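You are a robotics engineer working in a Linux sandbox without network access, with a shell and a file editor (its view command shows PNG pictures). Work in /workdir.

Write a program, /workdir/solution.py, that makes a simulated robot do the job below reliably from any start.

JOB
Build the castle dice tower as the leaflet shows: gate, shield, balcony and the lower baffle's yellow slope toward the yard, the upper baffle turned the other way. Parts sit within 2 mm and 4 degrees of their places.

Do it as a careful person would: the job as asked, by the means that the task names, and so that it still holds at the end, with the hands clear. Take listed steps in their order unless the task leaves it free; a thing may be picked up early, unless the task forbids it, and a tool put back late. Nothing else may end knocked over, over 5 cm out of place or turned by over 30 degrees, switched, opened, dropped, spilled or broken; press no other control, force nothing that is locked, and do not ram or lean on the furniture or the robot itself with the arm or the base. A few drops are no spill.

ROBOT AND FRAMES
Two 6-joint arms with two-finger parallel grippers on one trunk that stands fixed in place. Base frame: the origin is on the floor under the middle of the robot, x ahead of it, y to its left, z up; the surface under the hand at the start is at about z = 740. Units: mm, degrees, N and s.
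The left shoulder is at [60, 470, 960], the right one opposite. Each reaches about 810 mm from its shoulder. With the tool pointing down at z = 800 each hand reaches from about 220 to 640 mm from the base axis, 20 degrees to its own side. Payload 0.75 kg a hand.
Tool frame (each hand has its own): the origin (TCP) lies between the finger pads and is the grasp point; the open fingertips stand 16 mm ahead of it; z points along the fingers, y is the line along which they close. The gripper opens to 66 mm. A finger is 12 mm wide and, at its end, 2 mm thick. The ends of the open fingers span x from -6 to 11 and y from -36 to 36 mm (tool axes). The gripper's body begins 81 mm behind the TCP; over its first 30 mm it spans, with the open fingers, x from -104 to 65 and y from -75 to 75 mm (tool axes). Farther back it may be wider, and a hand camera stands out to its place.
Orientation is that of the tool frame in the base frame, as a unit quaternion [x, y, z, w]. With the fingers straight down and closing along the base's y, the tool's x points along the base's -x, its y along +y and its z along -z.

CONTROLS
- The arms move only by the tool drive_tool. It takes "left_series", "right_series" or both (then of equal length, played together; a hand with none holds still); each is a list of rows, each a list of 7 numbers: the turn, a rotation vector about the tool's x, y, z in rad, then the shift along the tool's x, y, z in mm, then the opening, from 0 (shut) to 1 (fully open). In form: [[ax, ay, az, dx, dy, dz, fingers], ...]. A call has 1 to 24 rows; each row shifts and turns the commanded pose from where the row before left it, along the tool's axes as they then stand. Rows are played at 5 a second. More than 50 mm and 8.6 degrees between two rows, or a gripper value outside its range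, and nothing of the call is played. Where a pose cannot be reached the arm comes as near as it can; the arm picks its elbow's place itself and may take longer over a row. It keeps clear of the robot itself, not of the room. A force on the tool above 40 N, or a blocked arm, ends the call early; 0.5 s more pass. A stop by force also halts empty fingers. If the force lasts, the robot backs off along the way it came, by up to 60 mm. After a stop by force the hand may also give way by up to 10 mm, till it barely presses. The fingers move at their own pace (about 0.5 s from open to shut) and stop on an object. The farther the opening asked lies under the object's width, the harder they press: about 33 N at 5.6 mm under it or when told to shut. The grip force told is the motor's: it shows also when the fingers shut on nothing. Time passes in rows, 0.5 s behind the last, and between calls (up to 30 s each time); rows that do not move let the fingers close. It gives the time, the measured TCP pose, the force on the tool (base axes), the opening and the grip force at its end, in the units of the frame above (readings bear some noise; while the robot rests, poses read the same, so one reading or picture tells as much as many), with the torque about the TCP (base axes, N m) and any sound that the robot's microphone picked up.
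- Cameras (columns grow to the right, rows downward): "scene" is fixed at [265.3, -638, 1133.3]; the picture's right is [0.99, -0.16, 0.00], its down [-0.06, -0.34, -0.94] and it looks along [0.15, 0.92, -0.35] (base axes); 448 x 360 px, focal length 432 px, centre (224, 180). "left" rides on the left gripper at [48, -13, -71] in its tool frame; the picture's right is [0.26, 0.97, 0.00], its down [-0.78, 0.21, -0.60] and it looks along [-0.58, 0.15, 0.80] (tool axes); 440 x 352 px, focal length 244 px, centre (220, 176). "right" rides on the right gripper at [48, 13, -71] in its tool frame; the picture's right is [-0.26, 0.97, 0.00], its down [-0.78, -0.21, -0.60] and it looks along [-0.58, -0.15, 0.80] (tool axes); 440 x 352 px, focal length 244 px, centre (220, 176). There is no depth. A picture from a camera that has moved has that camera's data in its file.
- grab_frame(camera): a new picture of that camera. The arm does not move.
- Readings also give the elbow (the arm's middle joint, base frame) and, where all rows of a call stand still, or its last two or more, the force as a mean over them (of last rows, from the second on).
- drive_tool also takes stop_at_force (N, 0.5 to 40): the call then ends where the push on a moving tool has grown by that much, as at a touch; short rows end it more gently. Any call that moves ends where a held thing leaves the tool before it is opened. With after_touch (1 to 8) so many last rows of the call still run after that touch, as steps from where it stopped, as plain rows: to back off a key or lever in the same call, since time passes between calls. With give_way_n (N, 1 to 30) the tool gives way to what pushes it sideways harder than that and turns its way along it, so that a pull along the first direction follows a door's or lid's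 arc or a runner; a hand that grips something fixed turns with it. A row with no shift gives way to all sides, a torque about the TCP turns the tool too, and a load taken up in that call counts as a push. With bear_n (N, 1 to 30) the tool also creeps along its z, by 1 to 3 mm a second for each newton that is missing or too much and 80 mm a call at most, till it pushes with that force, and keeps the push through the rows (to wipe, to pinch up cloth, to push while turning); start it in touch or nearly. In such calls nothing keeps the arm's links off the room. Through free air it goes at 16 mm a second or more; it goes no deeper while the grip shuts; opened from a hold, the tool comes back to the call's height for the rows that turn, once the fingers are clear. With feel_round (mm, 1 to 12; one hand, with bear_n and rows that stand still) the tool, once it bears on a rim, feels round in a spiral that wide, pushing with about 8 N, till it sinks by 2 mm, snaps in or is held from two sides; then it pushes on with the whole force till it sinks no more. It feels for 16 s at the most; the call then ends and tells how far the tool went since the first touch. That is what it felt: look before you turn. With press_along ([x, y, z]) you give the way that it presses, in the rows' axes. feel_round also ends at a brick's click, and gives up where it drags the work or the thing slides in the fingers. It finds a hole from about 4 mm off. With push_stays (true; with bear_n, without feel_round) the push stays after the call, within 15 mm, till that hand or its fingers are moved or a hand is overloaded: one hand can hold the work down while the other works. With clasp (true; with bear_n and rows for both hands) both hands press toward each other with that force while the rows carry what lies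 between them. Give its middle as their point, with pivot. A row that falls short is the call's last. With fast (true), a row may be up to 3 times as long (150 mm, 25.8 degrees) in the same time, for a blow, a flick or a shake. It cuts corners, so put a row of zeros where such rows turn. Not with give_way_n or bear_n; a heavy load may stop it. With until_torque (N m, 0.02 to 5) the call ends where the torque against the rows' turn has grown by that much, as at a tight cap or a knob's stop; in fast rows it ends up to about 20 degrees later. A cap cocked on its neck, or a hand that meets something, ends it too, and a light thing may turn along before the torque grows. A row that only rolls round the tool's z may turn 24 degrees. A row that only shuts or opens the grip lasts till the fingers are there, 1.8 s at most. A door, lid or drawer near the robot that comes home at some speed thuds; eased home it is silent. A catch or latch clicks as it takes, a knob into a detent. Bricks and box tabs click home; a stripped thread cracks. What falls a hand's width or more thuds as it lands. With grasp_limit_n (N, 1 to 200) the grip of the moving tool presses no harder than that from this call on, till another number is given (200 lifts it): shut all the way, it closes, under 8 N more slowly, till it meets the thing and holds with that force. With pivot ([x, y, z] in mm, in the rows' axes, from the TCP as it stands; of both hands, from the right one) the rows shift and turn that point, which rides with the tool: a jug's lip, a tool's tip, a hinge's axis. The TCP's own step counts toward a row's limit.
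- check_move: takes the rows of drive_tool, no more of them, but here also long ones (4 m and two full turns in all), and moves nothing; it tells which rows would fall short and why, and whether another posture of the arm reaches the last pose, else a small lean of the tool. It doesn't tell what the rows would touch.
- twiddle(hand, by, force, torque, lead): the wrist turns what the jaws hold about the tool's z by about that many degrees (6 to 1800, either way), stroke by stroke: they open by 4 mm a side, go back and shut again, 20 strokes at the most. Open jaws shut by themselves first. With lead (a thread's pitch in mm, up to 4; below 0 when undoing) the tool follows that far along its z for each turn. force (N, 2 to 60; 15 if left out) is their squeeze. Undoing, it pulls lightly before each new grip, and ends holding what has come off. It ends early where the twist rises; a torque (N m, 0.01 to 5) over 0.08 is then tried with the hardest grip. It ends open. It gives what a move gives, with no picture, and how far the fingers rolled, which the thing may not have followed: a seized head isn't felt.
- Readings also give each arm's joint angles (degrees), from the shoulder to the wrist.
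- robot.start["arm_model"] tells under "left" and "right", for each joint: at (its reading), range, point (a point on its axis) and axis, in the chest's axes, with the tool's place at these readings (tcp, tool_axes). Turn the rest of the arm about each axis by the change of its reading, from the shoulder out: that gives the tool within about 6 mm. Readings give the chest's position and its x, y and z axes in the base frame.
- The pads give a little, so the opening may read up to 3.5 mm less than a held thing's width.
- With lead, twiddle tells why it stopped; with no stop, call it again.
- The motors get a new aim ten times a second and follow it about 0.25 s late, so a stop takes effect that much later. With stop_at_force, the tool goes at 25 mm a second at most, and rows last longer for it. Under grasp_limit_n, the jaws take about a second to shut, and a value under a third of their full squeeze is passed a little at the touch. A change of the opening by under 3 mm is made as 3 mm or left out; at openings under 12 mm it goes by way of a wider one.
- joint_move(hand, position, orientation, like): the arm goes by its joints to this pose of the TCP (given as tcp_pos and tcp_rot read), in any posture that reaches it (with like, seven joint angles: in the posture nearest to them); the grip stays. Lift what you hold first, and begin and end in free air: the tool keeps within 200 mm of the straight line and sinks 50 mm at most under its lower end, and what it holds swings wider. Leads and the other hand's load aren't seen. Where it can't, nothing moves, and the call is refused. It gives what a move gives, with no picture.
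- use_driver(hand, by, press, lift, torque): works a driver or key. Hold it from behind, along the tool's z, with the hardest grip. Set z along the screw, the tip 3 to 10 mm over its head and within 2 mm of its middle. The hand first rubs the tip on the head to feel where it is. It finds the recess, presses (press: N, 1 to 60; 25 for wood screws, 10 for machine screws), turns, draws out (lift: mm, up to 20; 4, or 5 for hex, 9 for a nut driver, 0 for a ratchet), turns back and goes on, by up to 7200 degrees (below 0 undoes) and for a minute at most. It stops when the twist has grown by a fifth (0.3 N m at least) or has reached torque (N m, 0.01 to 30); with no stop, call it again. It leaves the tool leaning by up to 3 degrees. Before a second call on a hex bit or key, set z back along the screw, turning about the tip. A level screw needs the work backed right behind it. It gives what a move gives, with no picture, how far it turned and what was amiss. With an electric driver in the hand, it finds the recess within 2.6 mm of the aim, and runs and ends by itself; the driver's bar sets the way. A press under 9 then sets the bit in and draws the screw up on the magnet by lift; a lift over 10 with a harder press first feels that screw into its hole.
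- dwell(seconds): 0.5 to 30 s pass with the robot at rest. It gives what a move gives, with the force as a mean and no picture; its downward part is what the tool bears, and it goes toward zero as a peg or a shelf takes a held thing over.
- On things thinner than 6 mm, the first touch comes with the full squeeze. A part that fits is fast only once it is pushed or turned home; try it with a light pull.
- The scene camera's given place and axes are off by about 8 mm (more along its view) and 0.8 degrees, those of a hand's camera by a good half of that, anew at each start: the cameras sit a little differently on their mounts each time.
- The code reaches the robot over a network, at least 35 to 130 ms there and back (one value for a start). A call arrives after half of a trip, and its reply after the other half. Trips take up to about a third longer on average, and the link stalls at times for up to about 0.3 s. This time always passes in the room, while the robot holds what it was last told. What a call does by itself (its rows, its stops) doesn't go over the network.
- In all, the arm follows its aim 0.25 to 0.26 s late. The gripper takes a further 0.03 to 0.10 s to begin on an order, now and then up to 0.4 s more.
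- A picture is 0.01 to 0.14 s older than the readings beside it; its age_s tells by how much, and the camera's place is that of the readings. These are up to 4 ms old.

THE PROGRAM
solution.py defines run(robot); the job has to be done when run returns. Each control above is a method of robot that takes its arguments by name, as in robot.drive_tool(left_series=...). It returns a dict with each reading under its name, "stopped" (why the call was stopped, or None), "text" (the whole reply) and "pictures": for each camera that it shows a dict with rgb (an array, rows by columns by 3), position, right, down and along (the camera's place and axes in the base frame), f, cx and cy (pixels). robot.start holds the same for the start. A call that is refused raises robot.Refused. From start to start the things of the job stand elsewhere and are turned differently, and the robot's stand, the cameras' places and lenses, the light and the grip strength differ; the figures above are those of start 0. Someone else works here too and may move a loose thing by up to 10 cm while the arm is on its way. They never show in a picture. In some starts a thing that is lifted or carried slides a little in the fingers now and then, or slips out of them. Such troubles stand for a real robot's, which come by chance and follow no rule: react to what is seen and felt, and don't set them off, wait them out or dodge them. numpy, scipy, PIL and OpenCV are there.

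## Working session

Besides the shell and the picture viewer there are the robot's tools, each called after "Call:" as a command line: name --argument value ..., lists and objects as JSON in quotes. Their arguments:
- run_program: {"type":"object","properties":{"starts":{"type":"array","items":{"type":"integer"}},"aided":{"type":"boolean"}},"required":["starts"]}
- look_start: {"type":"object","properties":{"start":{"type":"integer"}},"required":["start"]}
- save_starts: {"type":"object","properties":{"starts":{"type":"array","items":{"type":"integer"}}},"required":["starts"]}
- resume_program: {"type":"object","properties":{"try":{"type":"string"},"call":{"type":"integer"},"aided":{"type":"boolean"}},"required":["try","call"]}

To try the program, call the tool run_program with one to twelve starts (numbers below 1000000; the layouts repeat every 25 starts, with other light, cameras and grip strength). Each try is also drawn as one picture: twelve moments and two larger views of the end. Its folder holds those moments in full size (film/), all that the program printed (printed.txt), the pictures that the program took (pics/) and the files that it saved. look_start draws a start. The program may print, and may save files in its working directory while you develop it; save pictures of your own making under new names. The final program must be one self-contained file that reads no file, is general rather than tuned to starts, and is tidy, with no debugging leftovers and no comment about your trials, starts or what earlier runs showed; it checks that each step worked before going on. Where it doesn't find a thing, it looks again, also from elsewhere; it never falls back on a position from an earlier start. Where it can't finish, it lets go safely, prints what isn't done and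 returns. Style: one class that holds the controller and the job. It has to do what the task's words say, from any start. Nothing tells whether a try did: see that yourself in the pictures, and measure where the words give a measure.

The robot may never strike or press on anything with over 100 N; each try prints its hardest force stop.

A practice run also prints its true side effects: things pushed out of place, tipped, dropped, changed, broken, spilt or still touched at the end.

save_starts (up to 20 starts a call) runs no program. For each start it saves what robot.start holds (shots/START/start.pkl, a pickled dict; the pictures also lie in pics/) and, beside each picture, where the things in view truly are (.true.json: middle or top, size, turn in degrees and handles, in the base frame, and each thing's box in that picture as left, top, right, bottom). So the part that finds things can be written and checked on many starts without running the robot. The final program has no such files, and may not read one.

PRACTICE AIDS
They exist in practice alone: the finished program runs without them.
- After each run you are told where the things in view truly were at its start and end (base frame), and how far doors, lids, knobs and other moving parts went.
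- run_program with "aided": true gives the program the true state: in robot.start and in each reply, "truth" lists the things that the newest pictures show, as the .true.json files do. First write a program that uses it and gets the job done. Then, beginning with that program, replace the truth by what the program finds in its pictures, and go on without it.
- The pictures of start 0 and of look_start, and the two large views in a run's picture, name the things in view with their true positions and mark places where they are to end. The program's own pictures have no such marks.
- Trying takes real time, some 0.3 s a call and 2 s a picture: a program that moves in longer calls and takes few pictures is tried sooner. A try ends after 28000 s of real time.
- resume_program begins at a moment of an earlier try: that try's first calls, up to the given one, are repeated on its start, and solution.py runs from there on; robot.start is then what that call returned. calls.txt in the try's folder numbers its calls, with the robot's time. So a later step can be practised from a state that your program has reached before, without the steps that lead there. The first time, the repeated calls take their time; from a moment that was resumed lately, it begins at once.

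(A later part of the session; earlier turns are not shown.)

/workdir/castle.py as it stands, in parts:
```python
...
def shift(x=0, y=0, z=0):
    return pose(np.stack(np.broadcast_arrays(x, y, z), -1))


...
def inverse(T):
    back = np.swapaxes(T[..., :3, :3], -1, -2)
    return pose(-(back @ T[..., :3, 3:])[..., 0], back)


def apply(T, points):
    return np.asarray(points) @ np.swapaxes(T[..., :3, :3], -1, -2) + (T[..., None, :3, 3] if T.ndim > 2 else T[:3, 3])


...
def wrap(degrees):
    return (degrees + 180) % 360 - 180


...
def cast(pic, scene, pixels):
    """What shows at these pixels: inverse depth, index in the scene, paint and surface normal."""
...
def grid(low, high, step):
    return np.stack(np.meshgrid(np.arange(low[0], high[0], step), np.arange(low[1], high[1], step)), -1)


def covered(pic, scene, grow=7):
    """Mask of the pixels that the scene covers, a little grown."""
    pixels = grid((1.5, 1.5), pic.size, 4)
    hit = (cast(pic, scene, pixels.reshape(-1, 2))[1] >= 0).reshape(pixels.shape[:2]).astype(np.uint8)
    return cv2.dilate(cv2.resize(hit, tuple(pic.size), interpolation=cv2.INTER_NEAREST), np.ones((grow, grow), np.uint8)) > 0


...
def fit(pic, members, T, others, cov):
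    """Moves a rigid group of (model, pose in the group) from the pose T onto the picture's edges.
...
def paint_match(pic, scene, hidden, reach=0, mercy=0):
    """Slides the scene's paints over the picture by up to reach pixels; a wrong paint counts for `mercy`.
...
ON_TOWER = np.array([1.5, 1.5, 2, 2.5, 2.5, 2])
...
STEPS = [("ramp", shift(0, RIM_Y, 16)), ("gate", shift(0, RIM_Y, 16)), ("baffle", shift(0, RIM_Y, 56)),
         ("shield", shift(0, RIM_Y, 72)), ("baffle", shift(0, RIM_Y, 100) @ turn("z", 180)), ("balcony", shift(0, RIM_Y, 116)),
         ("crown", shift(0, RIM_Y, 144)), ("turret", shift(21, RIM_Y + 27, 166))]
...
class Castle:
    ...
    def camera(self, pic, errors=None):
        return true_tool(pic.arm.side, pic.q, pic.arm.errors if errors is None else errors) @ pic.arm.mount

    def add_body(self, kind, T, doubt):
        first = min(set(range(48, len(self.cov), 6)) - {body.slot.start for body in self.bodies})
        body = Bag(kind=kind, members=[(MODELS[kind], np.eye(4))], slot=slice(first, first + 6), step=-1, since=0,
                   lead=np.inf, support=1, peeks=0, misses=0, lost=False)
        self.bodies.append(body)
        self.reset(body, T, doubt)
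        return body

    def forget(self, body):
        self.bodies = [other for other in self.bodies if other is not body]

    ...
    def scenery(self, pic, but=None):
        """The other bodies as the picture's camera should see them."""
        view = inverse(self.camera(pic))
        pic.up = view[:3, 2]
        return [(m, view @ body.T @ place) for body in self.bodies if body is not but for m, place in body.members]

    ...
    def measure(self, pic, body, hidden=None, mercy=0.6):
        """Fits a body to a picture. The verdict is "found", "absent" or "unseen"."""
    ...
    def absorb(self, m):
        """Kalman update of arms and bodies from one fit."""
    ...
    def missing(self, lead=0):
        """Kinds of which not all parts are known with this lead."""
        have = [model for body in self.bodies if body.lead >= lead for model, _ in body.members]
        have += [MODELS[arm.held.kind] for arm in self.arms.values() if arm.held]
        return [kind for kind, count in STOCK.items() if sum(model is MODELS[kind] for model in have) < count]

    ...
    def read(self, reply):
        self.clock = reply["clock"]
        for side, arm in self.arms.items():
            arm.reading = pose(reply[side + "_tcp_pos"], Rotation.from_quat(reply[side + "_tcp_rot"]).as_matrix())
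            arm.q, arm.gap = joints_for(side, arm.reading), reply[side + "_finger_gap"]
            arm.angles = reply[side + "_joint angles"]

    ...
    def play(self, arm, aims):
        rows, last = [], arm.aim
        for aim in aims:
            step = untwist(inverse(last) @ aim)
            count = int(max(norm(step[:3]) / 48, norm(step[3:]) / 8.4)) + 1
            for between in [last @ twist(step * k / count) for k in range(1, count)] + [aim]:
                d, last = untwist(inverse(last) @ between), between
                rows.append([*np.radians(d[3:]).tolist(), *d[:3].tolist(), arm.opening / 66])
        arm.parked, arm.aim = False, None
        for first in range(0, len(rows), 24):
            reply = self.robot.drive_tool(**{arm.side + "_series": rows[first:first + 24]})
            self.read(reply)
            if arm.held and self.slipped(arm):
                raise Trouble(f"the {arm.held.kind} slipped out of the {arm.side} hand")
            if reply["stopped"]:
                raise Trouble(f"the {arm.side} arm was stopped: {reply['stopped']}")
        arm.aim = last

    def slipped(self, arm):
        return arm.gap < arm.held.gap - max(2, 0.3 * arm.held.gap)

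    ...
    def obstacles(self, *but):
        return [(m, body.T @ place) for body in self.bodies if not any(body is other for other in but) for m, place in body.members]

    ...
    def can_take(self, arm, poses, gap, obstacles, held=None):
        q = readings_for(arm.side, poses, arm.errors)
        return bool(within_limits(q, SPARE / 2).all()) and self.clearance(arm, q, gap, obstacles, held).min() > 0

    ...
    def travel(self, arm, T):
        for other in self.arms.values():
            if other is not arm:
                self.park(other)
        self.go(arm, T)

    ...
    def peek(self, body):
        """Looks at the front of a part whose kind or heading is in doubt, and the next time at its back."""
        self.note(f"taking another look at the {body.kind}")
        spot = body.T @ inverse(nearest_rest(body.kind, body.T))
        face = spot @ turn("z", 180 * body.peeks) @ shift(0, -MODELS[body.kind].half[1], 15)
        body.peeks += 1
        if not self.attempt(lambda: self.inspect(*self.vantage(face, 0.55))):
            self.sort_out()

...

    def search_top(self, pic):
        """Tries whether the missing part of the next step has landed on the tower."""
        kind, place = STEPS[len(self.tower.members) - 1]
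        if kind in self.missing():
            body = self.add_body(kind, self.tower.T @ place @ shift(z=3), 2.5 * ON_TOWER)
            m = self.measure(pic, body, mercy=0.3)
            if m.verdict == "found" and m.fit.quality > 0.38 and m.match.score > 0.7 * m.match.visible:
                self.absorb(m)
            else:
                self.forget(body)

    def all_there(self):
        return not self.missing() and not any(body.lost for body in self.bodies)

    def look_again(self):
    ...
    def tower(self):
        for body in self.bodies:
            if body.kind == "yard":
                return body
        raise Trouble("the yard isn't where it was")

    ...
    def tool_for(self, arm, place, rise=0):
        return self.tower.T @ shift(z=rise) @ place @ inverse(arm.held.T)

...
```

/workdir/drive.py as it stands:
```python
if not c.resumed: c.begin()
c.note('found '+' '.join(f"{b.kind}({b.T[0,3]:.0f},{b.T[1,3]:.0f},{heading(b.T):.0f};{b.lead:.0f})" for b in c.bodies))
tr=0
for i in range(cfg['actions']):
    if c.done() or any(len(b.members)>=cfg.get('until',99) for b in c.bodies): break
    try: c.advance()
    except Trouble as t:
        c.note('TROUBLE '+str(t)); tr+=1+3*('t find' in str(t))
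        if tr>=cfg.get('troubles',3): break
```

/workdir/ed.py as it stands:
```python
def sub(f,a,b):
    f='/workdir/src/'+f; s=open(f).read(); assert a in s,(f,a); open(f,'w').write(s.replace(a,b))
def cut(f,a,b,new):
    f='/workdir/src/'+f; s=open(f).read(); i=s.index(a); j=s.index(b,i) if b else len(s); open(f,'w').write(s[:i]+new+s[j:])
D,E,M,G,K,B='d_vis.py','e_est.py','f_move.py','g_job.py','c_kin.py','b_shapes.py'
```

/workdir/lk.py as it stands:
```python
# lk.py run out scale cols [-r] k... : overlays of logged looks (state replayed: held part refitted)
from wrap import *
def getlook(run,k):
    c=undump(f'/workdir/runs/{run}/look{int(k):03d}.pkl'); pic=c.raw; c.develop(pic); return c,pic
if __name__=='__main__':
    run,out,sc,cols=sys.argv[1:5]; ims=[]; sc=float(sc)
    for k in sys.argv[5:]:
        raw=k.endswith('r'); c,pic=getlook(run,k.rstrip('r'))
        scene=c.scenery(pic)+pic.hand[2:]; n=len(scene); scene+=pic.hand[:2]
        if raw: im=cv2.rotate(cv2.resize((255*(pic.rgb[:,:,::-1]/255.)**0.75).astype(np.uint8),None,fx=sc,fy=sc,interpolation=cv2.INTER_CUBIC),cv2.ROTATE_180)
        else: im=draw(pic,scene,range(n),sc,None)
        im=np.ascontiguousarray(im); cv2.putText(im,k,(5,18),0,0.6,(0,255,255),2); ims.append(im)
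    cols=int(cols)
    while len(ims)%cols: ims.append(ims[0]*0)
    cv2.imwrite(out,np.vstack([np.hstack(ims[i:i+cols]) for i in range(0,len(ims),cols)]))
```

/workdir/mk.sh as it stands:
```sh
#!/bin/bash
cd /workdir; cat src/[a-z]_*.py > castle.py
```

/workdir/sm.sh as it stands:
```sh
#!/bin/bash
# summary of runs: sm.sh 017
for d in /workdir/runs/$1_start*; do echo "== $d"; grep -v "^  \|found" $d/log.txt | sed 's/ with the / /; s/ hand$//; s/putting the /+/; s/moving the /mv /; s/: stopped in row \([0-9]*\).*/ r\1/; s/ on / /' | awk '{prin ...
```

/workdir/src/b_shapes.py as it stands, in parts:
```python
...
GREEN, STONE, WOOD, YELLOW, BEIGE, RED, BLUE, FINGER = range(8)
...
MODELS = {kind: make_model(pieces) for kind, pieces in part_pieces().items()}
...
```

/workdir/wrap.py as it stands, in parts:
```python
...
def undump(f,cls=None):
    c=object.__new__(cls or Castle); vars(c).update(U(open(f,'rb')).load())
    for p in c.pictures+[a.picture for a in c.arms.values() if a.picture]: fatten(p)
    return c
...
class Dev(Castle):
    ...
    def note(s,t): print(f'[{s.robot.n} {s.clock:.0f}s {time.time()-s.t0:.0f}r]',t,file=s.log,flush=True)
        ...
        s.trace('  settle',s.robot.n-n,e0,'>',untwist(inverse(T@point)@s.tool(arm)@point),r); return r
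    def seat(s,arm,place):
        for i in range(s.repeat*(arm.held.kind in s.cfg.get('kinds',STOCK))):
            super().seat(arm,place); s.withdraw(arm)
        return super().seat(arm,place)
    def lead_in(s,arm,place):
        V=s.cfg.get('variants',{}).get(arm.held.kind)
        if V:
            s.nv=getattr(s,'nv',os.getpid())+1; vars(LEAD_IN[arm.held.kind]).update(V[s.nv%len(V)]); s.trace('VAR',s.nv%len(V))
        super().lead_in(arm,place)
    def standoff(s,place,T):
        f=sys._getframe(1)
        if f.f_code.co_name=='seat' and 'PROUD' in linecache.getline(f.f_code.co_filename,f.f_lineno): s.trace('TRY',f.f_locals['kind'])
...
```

```bash
cd /workdir && cat > e6.py <<'E'
from ed import *
cut(G,"    def search_top(self","    def all_there(",'''    def search_top(self, pic):
        """Tries whether the missing part of the next step has landed on the tower."""
        kind, place = STEPS[len(self.tower.members) - 1]
        if kind in self.missing():
            body = self.add_body(kind, self.tower.T @ place @ shift(z=3), 2.5 * ON_TOWER)
            m = self.measure(pic, body, mercy=0.3)
            if m.verdict == "found" and m.fit.quality > 0.38 and m.match.score > 0.7 * m.match.visible:
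                bare = [(model, inverse(self.camera(pic)) @ self.tower.T @ T) for model, T in self.tower.members]
                without, with_it = (paint_match(pic, bare + more, pic.hand_mask).score for more in ([], [(MODELS[kind], m.fit.T)]))
                if with_it > without:
                    return self.absorb(m)
            self.forget(body)

''')
sub(M,'''            reply = self.robot.drive_tool(**{arm.side + "_series": rows[first:first + 24]})
            self.read(reply)
            if arm.held and self.slipped(arm):
''','''            before, reply = arm.reading, self.robot.drive_tool(**{arm.side + "_series": rows[first:first + 24]})
            self.read(reply)
            if arm.held and self.slipped(arm):
                self.hints += list(np.linspace(before, arm.reading, 3)[:2, :3, 3])
''')
E
python e6.py && ./mk.sh && cat > t78.py <<'E'
from lk import *
import glob
# how green is the court's floor
for d in sorted(glob.glob('runs/0[34][92]_start*')):
    c=undump(sorted(glob.glob(d+'/ck*'))[0]); t=c.tower; r=[]
    for pic in c.pictures:
        px=grid((0,0),pic.size,2).reshape(-1,2); _,who,paint,_=cast(pic,c.scenery(pic),px)
        m=((who>=0)&(paint==GREEN)).reshape(176,220).astype(np.uint8); m=cv2.erode(m,np.ones((5,5),np.uint8))>0; m&=~pic.hand_mask[::2,::2]
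        if m.sum()>50: r.append((pic.odds[GREEN][::2,::2][m]>0.5).mean())
    print(d[-3:],len(r),np.round([min(r),np.median(r)],2),end='; ')
E
python t78.py; grep -n "covered(" src/*.py | cut -c1-170
```

```text
150 6 [0.86 1.  ]; 151 6 [1. 1.]; 152 4 [1. 1.]; 153 5 [0.9 1. ]; 154 6 [0.8 1. ]; 155 6 [0.91 1.  ]; 156 4 [1. 1.]; 157 2 [1. 1.]; 158 10 [1. 1.]; 159 4 [0.99 1.  ]; 160 5 [0.85 1.  ]; 161 3 [0.94 1.  ]; 200 7 [0.8 1. ]; 201 5 [1. 1.]; 202 4 [1. 1.]; 203 5 [0.9 1. ]; 204 6 [0.77 1.  ]; 205 6 [0.95 1.  ]; 206 4 [0.99 1.  ]; 207 2 [1. 1.]; 208 4 [1. 1.]; 209 4 [1. 1.]; src/d_vis.py:75:def covered(pic, scene, grow=7):
src/e_est.py:83:        return pic.hand_mask | covered(pic, [(m, T) for m, T in self.scenery(pic, body) if norm(apply(T, m.centre)) < distance], 3)
src/e_est.py:160:        hidden = pic.hand_mask | covered(pic, self.scenery(pic), 9)
src/e_est.py:236:            if covered(pic, self.scenery(pic), 5)[blob.mask].mean() < 0.3:
src/f_move.py:206:        pic.hand_mask = covered(pic, pic.hand)
src/f_move.py:216:        model, others, fingers = MODELS[held.kind], pic.hand + self.scenery(pic), covered(pic, pic.hand, 3)
src/f_move.py:251:            blind = np.pad(covered(lens, finger_scene(arm.mount, 66)), 1, constant_values=True)
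```

```bash
cd /workdir && cat > e7.py <<'E'
from ed import *
sub(D,'''    """Mask of the pixels that the scene covers, a little grown."""''','''    """Mask of the pixels where the scene shows anything but green, a little grown."""''')
sub(D,"pixels.reshape(-1, 2))[1] >= 0).reshape","pixels.reshape(-1, 2))[2] != GREEN).reshape")
s=open('/workdir/wrap.py').read()
s=s.replace('''    def seat(s,arm,place):
''','''    def seat(s,arm,place):
        s.perched=getattr(s,'perched',[]); n=len(s.tower.members)
        if n not in s.perched and np.random.rand()<s.cfg.get('perch',0):
            s.perched.append(n); T0=s.tool_for(arm,place)
            for i in range(50):
                p=apply(s.tower.T,[np.random.uniform(-75,75),np.random.uniform(-100,100),0]); d=p-(s.tower.T@place)[:3,3]
                zs=[z for z in range(25,220,5) if s.can_take(arm,(shift(d[0],d[1],d[2]+z)@T0)[None],arm.gap,s.obstacles(),arm.held)]
                if zs: break
            s.travel(arm,shift(d[0],d[1],d[2]+zs[0]+15)@T0); s.note(f'PERCH {apply(inverse(s.tower.T),p)[:2].round()} {zs[0]+15}')
            s.robot.drive_tool(**{arm.side+'_series':[[0]*6+[min(1,(arm.gap+6)/66)]]*3}); s.play(arm,[arm.aim]*4)
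''')
open('/workdir/wrap.py','w').write(s)
E
python e7.py && ./mk.sh && echo '{"actions":70,"troubles":9,"resume":"","repeat":0,"perch":0.35}' > cfg.json && time python t34.py 1 0 2>&1 | tail -5 | cut -c1-200
```

```text
042_start201 min support 0.76    11s
042_start203 min support 0.74    13s
042_start205 min support 0.77    10s
042_start207 min support 0.71    11s
042_start209 min support 0.76    12s
real	9m13.683s
user	9m8.281s
sys	0m0.809s
```

Call:
run_program --starts '[225,226,227,228,229,230,231,232,233,234]' --aided true

```text
start 225: the program ran to its end; ended at 579 s after 326 calls; force stops 0; side effects: none; picture: runs/043_start225/film.png
truly, at the start (base frame, mm): castle courtyard middle [342.0, 100.0, 754.0], turned 135.0 degrees; beige ramp middle [249.0, 256.0, 755.0], turned 52.0 degrees; gate storey middle [396.0, 261.0, 762.0], turned 37.0 degrees; baffle floor middle [483.0, 280.0, 750.0], turned 2.0 degrees; shield storey middle [535.0, -51.0, 756.0], turned 153.0 degrees; baffle floor middle [574.0, 348.0, 750.0], turned 16.0 degrees; balcony storey middle [377.0, -77.0, 756.0], turned -26.0 degrees; battlements middle [560.0, 172.0, 755.0], turned 74.0 degrees; red roofed turret middle [537.0, 104.0, 758.0], turned -86.0 degrees
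truly, at the end (base frame, mm): castle courtyard middle [306.0, 31.0, 754.0], turned 139.0 degrees; gate storey middle [285.0, 7.0, 778.0], turned 139.0 degrees; baffle floor middle [285.0, 7.0, 806.0], turned 139.0 degrees; shield storey middle [285.0, 7.0, 828.0], turned 139.0 degrees; baffle floor middle [286.0, 7.0, 850.0], turned -41.0 degrees; balcony storey middle [289.0, 10.0, 872.0], turned 139.0 degrees; battlements middle [285.0, 7.0, 899.0], turned 139.0 degrees; red roofed turret middle [252.0, 1.0, 924.0], turned -130.0 degrees
calls 326 real 898 members [9]

start 226: the program ran to its end; ended at 726 s after 371 calls; force stops 0; side effects: none; picture: runs/043_start226/film.png
truly, at the start (base frame, mm): castle courtyard middle [556.0, 75.0, 754.0], turned 100.0 degrees; beige ramp middle [378.0, 162.0, 755.0], turned 161.0 degrees; gate storey middle [379.0, 315.0, 762.0], turned 161.0 degrees; baffle floor middle [403.0, -18.0, 750.0], turned -65.0 degrees; shield storey middle [294.0, 45.0, 756.0], turned 171.0 degrees; baffle floor middle [481.0, 272.0, 750.0], turned -175.0 degrees; balcony storey middle [474.0, -225.0, 756.0], turned 147.0 degrees; battlements middle [599.0, 240.0, 755.0], turned -39.0 degrees; red roofed turret middle [493.0, -29.0, 758.0], turned -90.0 degrees
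truly, at the end (base frame, mm): castle courtyard middle [343.0, 7.0, 754.0], turned 107.0 degrees; beige ramp middle [312.0, -2.0, 771.0], turned 107.0 degrees; gate storey middle [312.0, -2.0, 778.0], turned 107.0 degrees; baffle floor middle [313.0, -2.0, 850.0], turned -73.0 degrees; shield storey middle [313.0, -2.0, 828.0], turned 107.0 degrees; baffle floor middle [312.0, -2.0, 806.0], turned 107.0 degrees; balcony storey middle [228.0, 181.0, 757.0], turned -67.0 degrees; battlements middle [599.0, 240.0, 755.0], turned -39.0 degrees; red roofed turret middle [493.0, -29.0, 758.0], turned -90.0 degrees
calls 371 real 974 members [6]

start 227: the program ran to its end; ended at 795 s after 421 calls; force stops 0; side effects: none; picture: runs/043_start227/film.png
truly, at the start (base frame, mm): castle courtyard middle [480.0, 55.0, 754.0], turned 70.0 degrees; beige ramp middle [600.0, 255.0, 755.0], turned -43.0 degrees; gate storey middle [462.0, 241.0, 762.0], turned 37.0 degrees; baffle floor middle [631.0, 91.0, 750.0], turned 166.0 degrees; shield storey middle [299.0, -49.0, 756.0], turned 16.0 degrees; baffle floor middle [747.0, 347.0, 750.0], turned 10.0 degrees; balcony storey middle [473.0, -104.0, 756.0], turned 169.0 degrees; battlements middle [616.0, -72.0, 755.0], turned -151.0 degrees; red roofed turret middle [660.0, -210.0, 758.0], turned -23.0 degrees
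truly, at the end (base frame, mm): castle courtyard middle [329.0, -3.0, 754.0], turned 81.0 degrees; gate storey middle [298.0, 3.0, 778.0], turned 81.0 degrees; baffle floor middle [298.0, 2.0, 806.0], turned 81.0 degrees; shield storey middle [298.0, 3.0, 828.0], turned 81.0 degrees; baffle floor middle [298.0, 3.0, 850.0], turned -99.0 degrees; balcony storey middle [303.0, 2.0, 872.0], turned 81.0 degrees; battlements middle [298.0, 3.0, 899.0], turned 81.0 degrees; red roofed turret middle [365.0, -18.0, 766.0], turned -42.0 degrees
calls 421 real 1129 members [8]

start 228: the program ran to its end; ended at 368 s after 206 calls; force stops 0; side effects: keep ramp is still touched; picture: runs/043_start228/film.png
truly, at the start (base frame, mm): castle courtyard middle [402.0, 89.0, 754.0], turned -60.0 degrees; beige ramp middle [571.0, 122.0, 755.0], turned -114.0 degrees; gate storey middle [468.0, 265.0, 762.0], turned -49.0 degrees; baffle floor middle [610.0, -13.0, 750.0], turned -88.0 degrees; shield storey middle [503.0, -38.0, 756.0], turned 106.0 degrees; baffle floor middle [506.0, 362.0, 750.0], turned -65.0 degrees; balcony storey middle [378.0, -154.0, 756.0], turned 113.0 degrees; battlements middle [631.0, -209.0, 755.0], turned 180.0 degrees; red roofed turret middle [487.0, -189.0, 758.0], turned -50.0 degrees
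truly, at the end (base frame, mm): castle courtyard middle [282.0, -12.0, 754.0], turned -7.0 degrees; beige ramp middle [287.0, 19.0, 799.0], turned -7.0 degrees; gate storey middle [468.0, 265.0, 762.0], turned -49.0 degrees; baffle floor middle [454.0, -459.0, 750.0], turned 91.0 degrees; shield storey middle [413.0, -299.0, 756.0], turned -60.0 degrees; baffle floor middle [506.0, 362.0, 750.0], turned -65.0 degrees; balcony storey middle [378.0, -154.0, 756.0], turned 113.0 degrees; battlements middle [514.0, -359.0, 755.0], turned -45.0 degrees; red roofed turret middle [487.0, -189.0, 758.0], turned -50.0 degrees
calls 206 real 586 members [1]

start 229: the program ran to its end; ended at 250 s after 125 calls; force stops 0; side effects: none; picture: runs/043_start229/film.png
truly, at the start (base frame, mm): castle courtyard middle [356.0, 58.0, 754.0], turned 174.0 degrees; beige ramp middle [589.0, 313.0, 755.0], turned -98.0 degrees; gate storey middle [478.0, 213.0, 762.0], turned 88.0 degrees; baffle floor middle [449.0, -74.0, 750.0], turned 88.0 degrees; shield storey middle [407.0, -207.0, 756.0], turned 111.0 degrees; baffle floor middle [644.0, 237.0, 750.0], turned 88.0 degrees; balcony storey middle [598.0, -228.0, 756.0], turned 82.0 degrees; battlements middle [561.0, -56.0, 755.0], turned 163.0 degrees; red roofed turret middle [446.0, 30.0, 758.0], turned 38.0 degrees
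truly, at the end (base frame, mm): castle courtyard middle [293.0, 33.0, 754.0], turned 170.0 degrees; beige ramp middle [288.0, 2.0, 771.0], turned 171.0 degrees; gate storey middle [217.0, 105.0, 767.0], turned 3.0 degrees; baffle floor middle [449.0, -74.0, 750.0], turned 88.0 degrees; shield storey middle [407.0, -207.0, 756.0], turned 111.0 degrees; baffle floor middle [644.0, 237.0, 750.0], turned 88.0 degrees; balcony storey middle [598.0, -228.0, 756.0], turned 82.0 degrees; battlements middle [447.0, -360.0, 755.0], turned -75.0 degrees; red roofed turret middle [446.0, 30.0, 758.0], turned 38.0 degrees
calls 125 real 367 members [2]

start 230: the program ran to its end; ended at 564 s after 313 calls; force stops 0; side effects: none; picture: runs/043_start230/film.png
truly, at the start (base frame, mm): castle courtyard middle [561.0, 202.0, 754.0], turned -72.0 degrees; beige ramp middle [329.0, 141.0, 755.0], turned 69.0 degrees; gate storey middle [287.0, 242.0, 762.0], turned -134.0 degrees; baffle floor middle [487.0, 389.0, 750.0], turned 138.0 degrees; shield storey middle [422.0, -75.0, 756.0], turned -178.0 degrees; baffle floor middle [607.0, 410.0, 750.0], turned 126.0 degrees; balcony storey middle [506.0, -147.0, 756.0], turned 57.0 degrees; battlements middle [440.0, 24.0, 755.0], turned 7.0 degrees; red roofed turret middle [322.0, -101.0, 758.0], turned 145.0 degrees
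truly, at the end (base frame, mm): castle courtyard middle [300.0, 37.0, 754.0], turned -179.0 degrees; beige ramp middle [301.0, 5.0, 771.0], turned -179.0 degrees; gate storey middle [301.0, 5.0, 778.0], turned -179.0 degrees; baffle floor middle [301.0, 4.0, 806.0], turned -179.0 degrees; shield storey middle [301.0, 4.0, 828.0], turned -178.0 degrees; baffle floor middle [301.0, 4.0, 850.0], turned 2.0 degrees; balcony storey middle [301.0, 9.0, 872.0], turned -178.0 degrees; battlements middle [215.0, 94.0, 769.0], turned 153.0 degrees; red roofed turret middle [322.0, -101.0, 758.0], turned 145.0 degrees
calls 313 real 847 members [7]

start 231: the program ran to its end; ended at 277 s after 147 calls; force stops 0; side effects: none; picture: runs/043_start231/film.png
truly, at the start (base frame, mm): castle courtyard middle [494.0, -113.0, 754.0], turned 175.0 degrees; beige ramp middle [504.0, -258.0, 755.0], turned -62.0 degrees; gate storey middle [564.0, 226.0, 762.0], turned 51.0 degrees; baffle floor middle [339.0, 9.0, 750.0], turned 48.0 degrees; shield storey middle [306.0, -138.0, 756.0], turned -154.0 degrees; baffle floor middle [523.0, 77.0, 750.0], turned -37.0 degrees; balcony storey middle [439.0, -371.0, 756.0], turned 11.0 degrees; battlements middle [553.0, -354.0, 755.0], turned 11.0 degrees; red roofed turret middle [593.0, -72.0, 758.0], turned -77.0 degrees; leaflet middle [775.0, -209.0, 873.0], turned -106.0 degrees
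truly, at the end (base frame, mm): castle courtyard middle [318.0, 20.0, 754.0], turned 131.0 degrees; beige ramp middle [294.0, -2.0, 771.0], turned 131.0 degrees; gate storey middle [564.0, 226.0, 762.0], turned 51.0 degrees; baffle floor middle [391.0, 242.0, 750.0], turned -29.0 degrees; shield storey middle [306.0, -138.0, 756.0], turned -154.0 degrees; baffle floor middle [447.0, 384.0, 750.0], turned 32.0 degrees; balcony storey middle [439.0, -371.0, 756.0], turned 11.0 degrees; battlements middle [553.0, -354.0, 755.0], turned 11.0 degrees; red roofed turret middle [391.0, -235.0, 758.0], turned 77.0 degrees
calls 147 real 463 members [2]

start 232: the program ran to its end; ended at 688 s after 364 calls; force stops 0; side effects: none; picture: runs/043_start232/film.png
truly, at the start (base frame, mm): castle courtyard middle [567.0, 51.0, 754.0], turned -75.0 degrees; beige ramp middle [347.0, -110.0, 755.0], turned -6.0 degrees; gate storey middle [519.0, 236.0, 762.0], turned 45.0 degrees; baffle floor middle [615.0, -88.0, 750.0], turned -103.0 degrees; shield storey middle [556.0, -260.0, 756.0], turned -82.0 degrees; baffle floor middle [571.0, 390.0, 750.0], turned 31.0 degrees; balcony storey middle [515.0, -147.0, 756.0], turned -109.0 degrees; battlements middle [421.0, 139.0, 755.0], turned 157.0 degrees; red roofed turret middle [434.0, 41.0, 758.0], turned -32.0 degrees
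truly, at the end (base frame, mm): castle courtyard middle [315.0, -3.0, 754.0], turned -89.0 degrees; beige ramp middle [346.0, -2.0, 771.0], turned -89.0 degrees; gate storey middle [347.0, -2.0, 778.0], turned -89.0 degrees; baffle floor middle [280.0, 1.0, 766.0], turned -91.0 degrees; shield storey middle [347.0, -2.0, 828.0], turned -89.0 degrees; baffle floor middle [347.0, -2.0, 806.0], turned -89.0 degrees; balcony storey middle [515.0, -147.0, 756.0], turned -109.0 degrees; battlements middle [421.0, 139.0, 755.0], turned 157.0 degrees; red roofed turret middle [391.0, 272.0, 758.0], turned 118.0 degrees
calls 364 real 921 members [5]

start 233: the program ran to its end; ended at 794 s after 449 calls; force stops 0; side effects: none; picture: runs/043_start233/film.png
truly, at the start (base frame, mm): castle courtyard middle [590.0, 19.0, 754.0], turned 70.0 degrees; beige ramp middle [449.0, 301.0, 755.0], turned -66.0 degrees; gate storey middle [615.0, 319.0, 762.0], turned -84.0 degrees; baffle floor middle [633.0, 235.0, 750.0], turned 105.0 degrees; shield storey middle [429.0, -74.0, 756.0], turned -20.0 degrees; baffle floor middle [403.0, 53.0, 750.0], turned 51.0 degrees; balcony storey middle [431.0, -220.0, 756.0], turned -121.0 degrees; battlements middle [578.0, -203.0, 755.0], turned 180.0 degrees; red roofed turret middle [644.0, -151.0, 758.0], turned -65.0 degrees
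truly, at the end (base frame, mm): castle courtyard middle [329.0, -13.0, 754.0], turned 70.0 degrees; beige ramp middle [299.0, -2.0, 771.0], turned 70.0 degrees; gate storey middle [299.0, -2.0, 778.0], turned 70.0 degrees; baffle floor middle [301.0, -1.0, 850.0], turned -110.0 degrees; shield storey middle [300.0, -1.0, 828.0], turned 70.0 degrees; baffle floor middle [300.0, -1.0, 806.0], turned 70.0 degrees; balcony storey middle [305.0, -3.0, 872.0], turned 70.0 degrees; battlements middle [301.0, -1.0, 899.0], turned 70.0 degrees; red roofed turret middle [284.0, 28.0, 924.0], turned 12.0 degrees
calls 449 real 1140 members [9]

start 234: the program ran to its end; ended at 710 s after 370 calls; force stops 1, the hardest at 40 N; side effects: none; picture: runs/043_start234/film.png
truly, at the start (base frame, mm): castle courtyard middle [569.0, 177.0, 754.0], turned 94.0 degrees; beige ramp middle [567.0, 435.0, 755.0], turned -144.0 degrees; gate storey middle [425.0, 228.0, 762.0], turned 177.0 degrees; baffle floor middle [585.0, 304.0, 750.0], turned 173.0 degrees; shield storey middle [444.0, -17.0, 756.0], turned -72.0 degrees; baffle floor middle [725.0, 309.0, 750.0], turned -61.0 degrees; balcony storey middle [594.0, -187.0, 756.0], turned -130.0 degrees; battlements middle [554.0, 18.0, 755.0], turned 158.0 degrees; red roofed turret middle [433.0, -95.0, 758.0], turned -179.0 degrees
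truly, at the end (base frame, mm): castle courtyard middle [287.0, 35.0, 754.0], turned -179.0 degrees; gate storey middle [288.0, 3.0, 778.0], turned -179.0 degrees; baffle floor middle [305.0, 86.0, 779.0], turned 178.0 degrees; shield storey middle [288.0, 4.0, 828.0], turned -179.0 degrees; baffle floor middle [289.0, 3.0, 806.0], turned -179.0 degrees; balcony storey middle [534.0, -295.0, 756.0], turned 91.0 degrees; red roofed turret middle [433.0, -95.0, 758.0], turned -179.0 degrees
calls 370 real 935 members [5]
```

```bash
cd /workdir; ./sm.sh 043 | sed 's/TROUBLE the [a-z]* slipped out of the [a-z]*/slip/g; s/taking another look at the/peek/g; s/ left//g; s/ right//g'
```

```text
== /workdir/runs/043_start225
32 peek shield | 35 sliding the yard | 38 TROUBLE the yard isn't where it was | 41 sliding the yard | 55 +ramp | 66 PERCH [ 40. -34.] 40 | 84 +gate | 113 +baffle | 138 +shield | 168 +baffle | 179 PERCH [ 60. -92.] 55 | 181 slip | 186 mv baffle | 188 TROUBLE the baffle isn't where it was | 188 mv baffle | 209 +baffle | 235 +balcony | 263 +crown | 291 +turret | 326 end | 
== /workdir/runs/043_start226
32 mv shield | 35 TROUBLE the shield isn't where it was | 38 peek shield | 41 mv shield | 58 mv baffle | 76 sliding the yard | 92 +ramp | 103 PERCH [-13. -61.] 55 | 105 slip | 110 peek ramp | 113 mv ramp | 126 TROUBLE no proper grip the ramp | 127 mv ramp | 130 TROUBLE the ramp isn't where it was | 132 peek ramp | 150 peek ramp | 152 peek ramp | 159 peek ramp | 161 mv ramp | 179 +ramp | 202 +gate | 236 +baffle | 262 +shield | 286 +baffle | 299 PERCH [-69.  56.] 90 | 301 slip | 307 peek baffle | 309 mv baffle | 326 +baffle | 351 +balcony | 362 PERCH [42. 48.] 145 | 364 slip | 371 end | 
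== /workdir/runs/043_start227
32 mv shield | 48 sliding the yard | 67 mv crown | 88 mv baffle | 111 mv turret | 133 mv baffle | 154 +ramp | 185 +gate | 212 +baffle | 236 +shield | 265 +baffle | 294 +balcony | 308 PERCH [ 17. -81.] 55 | 310 slip | 315 peek balcony | 319 mv balcony | 344 +balcony | 372 +crown | 396 +turret | 406 PERCH [ 8. -7.] 185 | 408 slip | 421 end | 
== /workdir/runs/043_start228
32 sliding the yard | 36 TROUBLE the yard isn't where it was | 36 sliding the yard | 49 mv shield | 70 mv baffle | 91 mv crown | 112 +ramp | 205 TROUBLE the ramp doesn't go in | 206 TROUBLE no room to put the ramp down | 206 TROUBLE no room to put the ramp down | 206 TROUBLE no room to put the ramp down | 206 TROUBLE no room to put the ramp down | 206 TROUBLE no room to put the ramp down | 206 TROUBLE no room to put the ramp down | 206 TROUBLE no room to put the ramp down | 206 end | 
== /workdir/runs/043_start229
32 peek shield | 35 peek shield | 39 sliding the yard | 54 mv crown | 73 +ramp | 100 +gate | 111 PERCH [ 73. -40.] 60 | 113 slip | 120 peek gate | 122 peek gate | 125 end | 
== /workdir/runs/043_start230
32 mv ramp | 48 mv crown | 68 sliding the yard | 81 +ramp | 109 +gate | 142 +baffle | 167 +shield | 181 PERCH [-54.  55.] 95 | 183 slip | 192 peek shield | 195 mv shield | 213 +shield | 240 +baffle | 265 +balcony | 290 +crown | 302 PERCH [ 70. -24.] 90 | 304 slip | 311 peek crown | 313 end | 
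== /workdir/runs/043_start231
32 peek shield | 35 mv baffle | 56 TROUBLE the baffle isn't where it was | 58 sliding the yard | 72 mv baffle | 92 TROUBLE the baffle isn't where it was | 95 mv turret | 116 +ramp | 147 end | 
== /workdir/runs/043_start232
32 mv turret | 55 sliding the yard | 71 mv baffle | 90 +ramp | 117 +gate | 129 PERCH [-54. -37.] 55 | 131 slip | 138 peek gate | 140 peek gate | 145 peek gate | 148 mv gate | 167 mv gate | 186 +gate | 218 +baffle | 232 PERCH [  1. -37.] 75 | 234 slip | 275 TROUBLE can't find the baffle | 275 +baffle | 300 +shield | 364 TROUBLE can't find the baffle | 364 end | 
== /workdir/runs/043_start233
32 mv baffle | 53 mv shield | 74 sliding the yard | 95 peek crown | 97 mv turret | 117 +ramp | 132 PERCH [  4. -26.] 40 | 134 slip | 140 mv baffle | 162 +ramp | 191 +gate | 227 +baffle | 251 +shield | 279 +baffle | 290 PERCH [ 47. -59.] 55 | 292 slip | 298 mv baffle | 320 +baffle | 348 +balcony | 388 +crown | 417 +turret | 449 end | 
== /workdir/runs/043_start234
32 mv gate | 35 TROUBLE the gate isn't where it was | 37 sliding the yard | 50 slip | 56 mv shield | 79 sliding the yard | 96 mv crown | 115 TROUBLE the arm was stopped r10 | 117 mv balcony | 140 mv baffle | 165 +ramp | 195 +gate | 227 +baffle | 238 PERCH [-18. -56.] 55 | 240 slip | 280 TROUBLE can't find the baffle | 280 +baffle | 304 +shield | 370 TROUBLE can't find the baffle | 370 end | 
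```

```bash
cd /workdir && cat cfg.json && cat sm.sh && for s in 226 227 229 230 231; do echo "== $s"; tail -n 14 runs/043_start$s/log.txt | cut -c1-220; done
```

```text
{"actions":70,"troubles":9,"resume":"","repeat":0,"perch":0.35}
#!/bin/bash
# summary of runs: sm.sh 017
for d in /workdir/runs/$1_start*; do echo "== $d"; grep -v "^  \|found" $d/log.txt | sed 's/ with the / /; s/ hand$//; s/putting the /+/; s/moving the /mv /; s/: stopped in row \([0-9]*\).*/ r\1/; s/ on / /' | awk '{printf "%s | ", $0} END {print ""}' | sed 's/\[\([0-9]*\) [0-9]*s [0-9]*r\]/\1/g' | cut -c1-1500; done
== 226
  [357 704s] look90
  [357 704s]      balcony found 0.49 0.94 2431 [ 0.46  0.36  0.28 -0.01 -0.13 -0.05]
  [360 707s] look91 held 0.47 [ 0.22 -0.15 -0.26  0.43 -0.14 -0.07]
[362 714s 955r] PERCH [42. 48.] 145
[364 717s 959r] TROUBLE the balcony slipped out of the right hand
  [369 724s] look92
  [369 724s]      yard found 0.49 0.89 3627 [-0.19  0.06  0.33  0.27  0.2   0.14]
  [371 726s] look93
  [371 726s]      yard found 0.49 0.92 2530 [ 0.19  1.36  0.26  0.39 -0.06 -0.16]
  [371 726s]      turret found 0.51 0.83 186 [ 0.17  0.   -0.12  0.13 -0.28 -0.51]
[371 726s 973r] TROUBLE found no way to get at the balcony
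[371 726s 974r] TROUBLE found no way to get at the balcony
[371 726s 974r] TROUBLE found no way to get at the balcony
[371 726s 974r] end
== 227
  [415 782s] look93
  [415 782s]      yard found 0.37 0.91 5359 [-1.18  1.24 -1.27  0.5   0.38 -0.12]
  [417 786s] look94
  [417 786s]      yard found 0.39 0.91 3783 [-1.08  1.1  -0.98  0.41  0.26 -0.22]
  [421 795s] look95
  [421 795s]      yard found 0.56 0.91 2750 [-0.48  1.24 -0.09  0.31  0.16  0.36]
[421 795s 1126r] TROUBLE found no way to get at the turret
[421 795s 1127r] TROUBLE found no way to get at the turret
[421 795s 1127r] TROUBLE found no way to get at the turret
[421 795s 1128r] TROUBLE found no way to get at the turret
[421 795s 1128r] TROUBLE found no way to get at the turret
[421 795s 1128r] TROUBLE found no way to get at the turret
[421 795s 1129r] TROUBLE found no way to get at the turret
[421 795s 1129r] end
== 229
  [122 239s]      yard found 0.51 0.84 2483 [ 0.3  -0.85 -0.45 -0.15 -0.02  0.19]
[122 239s 334r] taking another look at the gate
  [125 250s] look23
  [125 250s]      gate found 0.39 0.94 1228 [-0.58  3.77 -0.4  -1.32  0.3  -0.9 ]
  [125 250s]      yard found 0.5 0.86 1988 [ 0.07 -1.79  0.02  0.14  0.19 -0.24]
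[125 250s 346r] TROUBLE found no way to get at the gate
[125 250s 351r] TROUBLE found no way to get at the gate
[125 250s 354r] TROUBLE found no way to get at the gate
[125 250s 357r] TROUBLE found no way to get at the gate
[125 250s 359r] TROUBLE found no way to get at the gate
[125 250s 362r] TROUBLE found no way to get at the gate
[125 250s 365r] TROUBLE found no way to get at the gate
[125 250s 367r] TROUBLE found no way to get at the gate
[125 250s 367r] end
== 230
  [311 555s] look71
  [311 555s]      yard found 0.58 0.87 4398 [ 1.17 -0.03  0.23  0.4  -0.38 -0.08]
[311 555s 825r] taking another look at the crown
  [313 564s] look72
  [313 564s]      crown found 0.52 0.93 1202 [ 1.1   0.56  0.39  0.1  -1.43  0.2 ]
  [313 564s]      yard found 0.57 0.88 3502 [ 0.61  0.59 -0.37  0.11 -0.01 -0.02]
[313 564s 834r] TROUBLE found no way to get at the crown
[313 564s 837r] TROUBLE found no way to get at the crown
[313 564s 839r] TROUBLE found no way to get at the crown
[313 564s 841r] TROUBLE found no way to get at the crown
[313 564s 843r] TROUBLE found no way to get at the crown
[313 564s 845r] TROUBLE found no way to get at the crown
[313 564s 847r] TROUBLE found no way to get at the crown
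[313 564s 847r] end
== 231
  [144 273s] TRY ramp
  [144 273s] standoff [-0.65  0.84  0.97 -0.11  0.3  -0.1 ]
  [147 277s] look28
  [147 277s]      yard found 0.62 0.95 890 [ 0.07  0.21 -0.09  0.02  0.07 -0.04]
  [147 277s]      ramp found 0.63 0.97 564 [-1.25 -0.08  2.9  -1.12  0.85  0.07]
  [147 277s] standoff [-1.    0.09  0.99 -1.12  0.56 -0.04]
[147 277s 403r] TROUBLE found no way to get at the gate
[147 277s 414r] TROUBLE found no way to get at the gate
[147 277s 424r] TROUBLE found no way to get at the gate
[147 277s 434r] TROUBLE found no way to get at the gate
[147 277s 444r] TROUBLE found no way to get at the gate
[147 277s 454r] TROUBLE found no way to get at the gate
[147 277s 463r] TROUBLE found no way to get at the gate
[147 277s 463r] end
```

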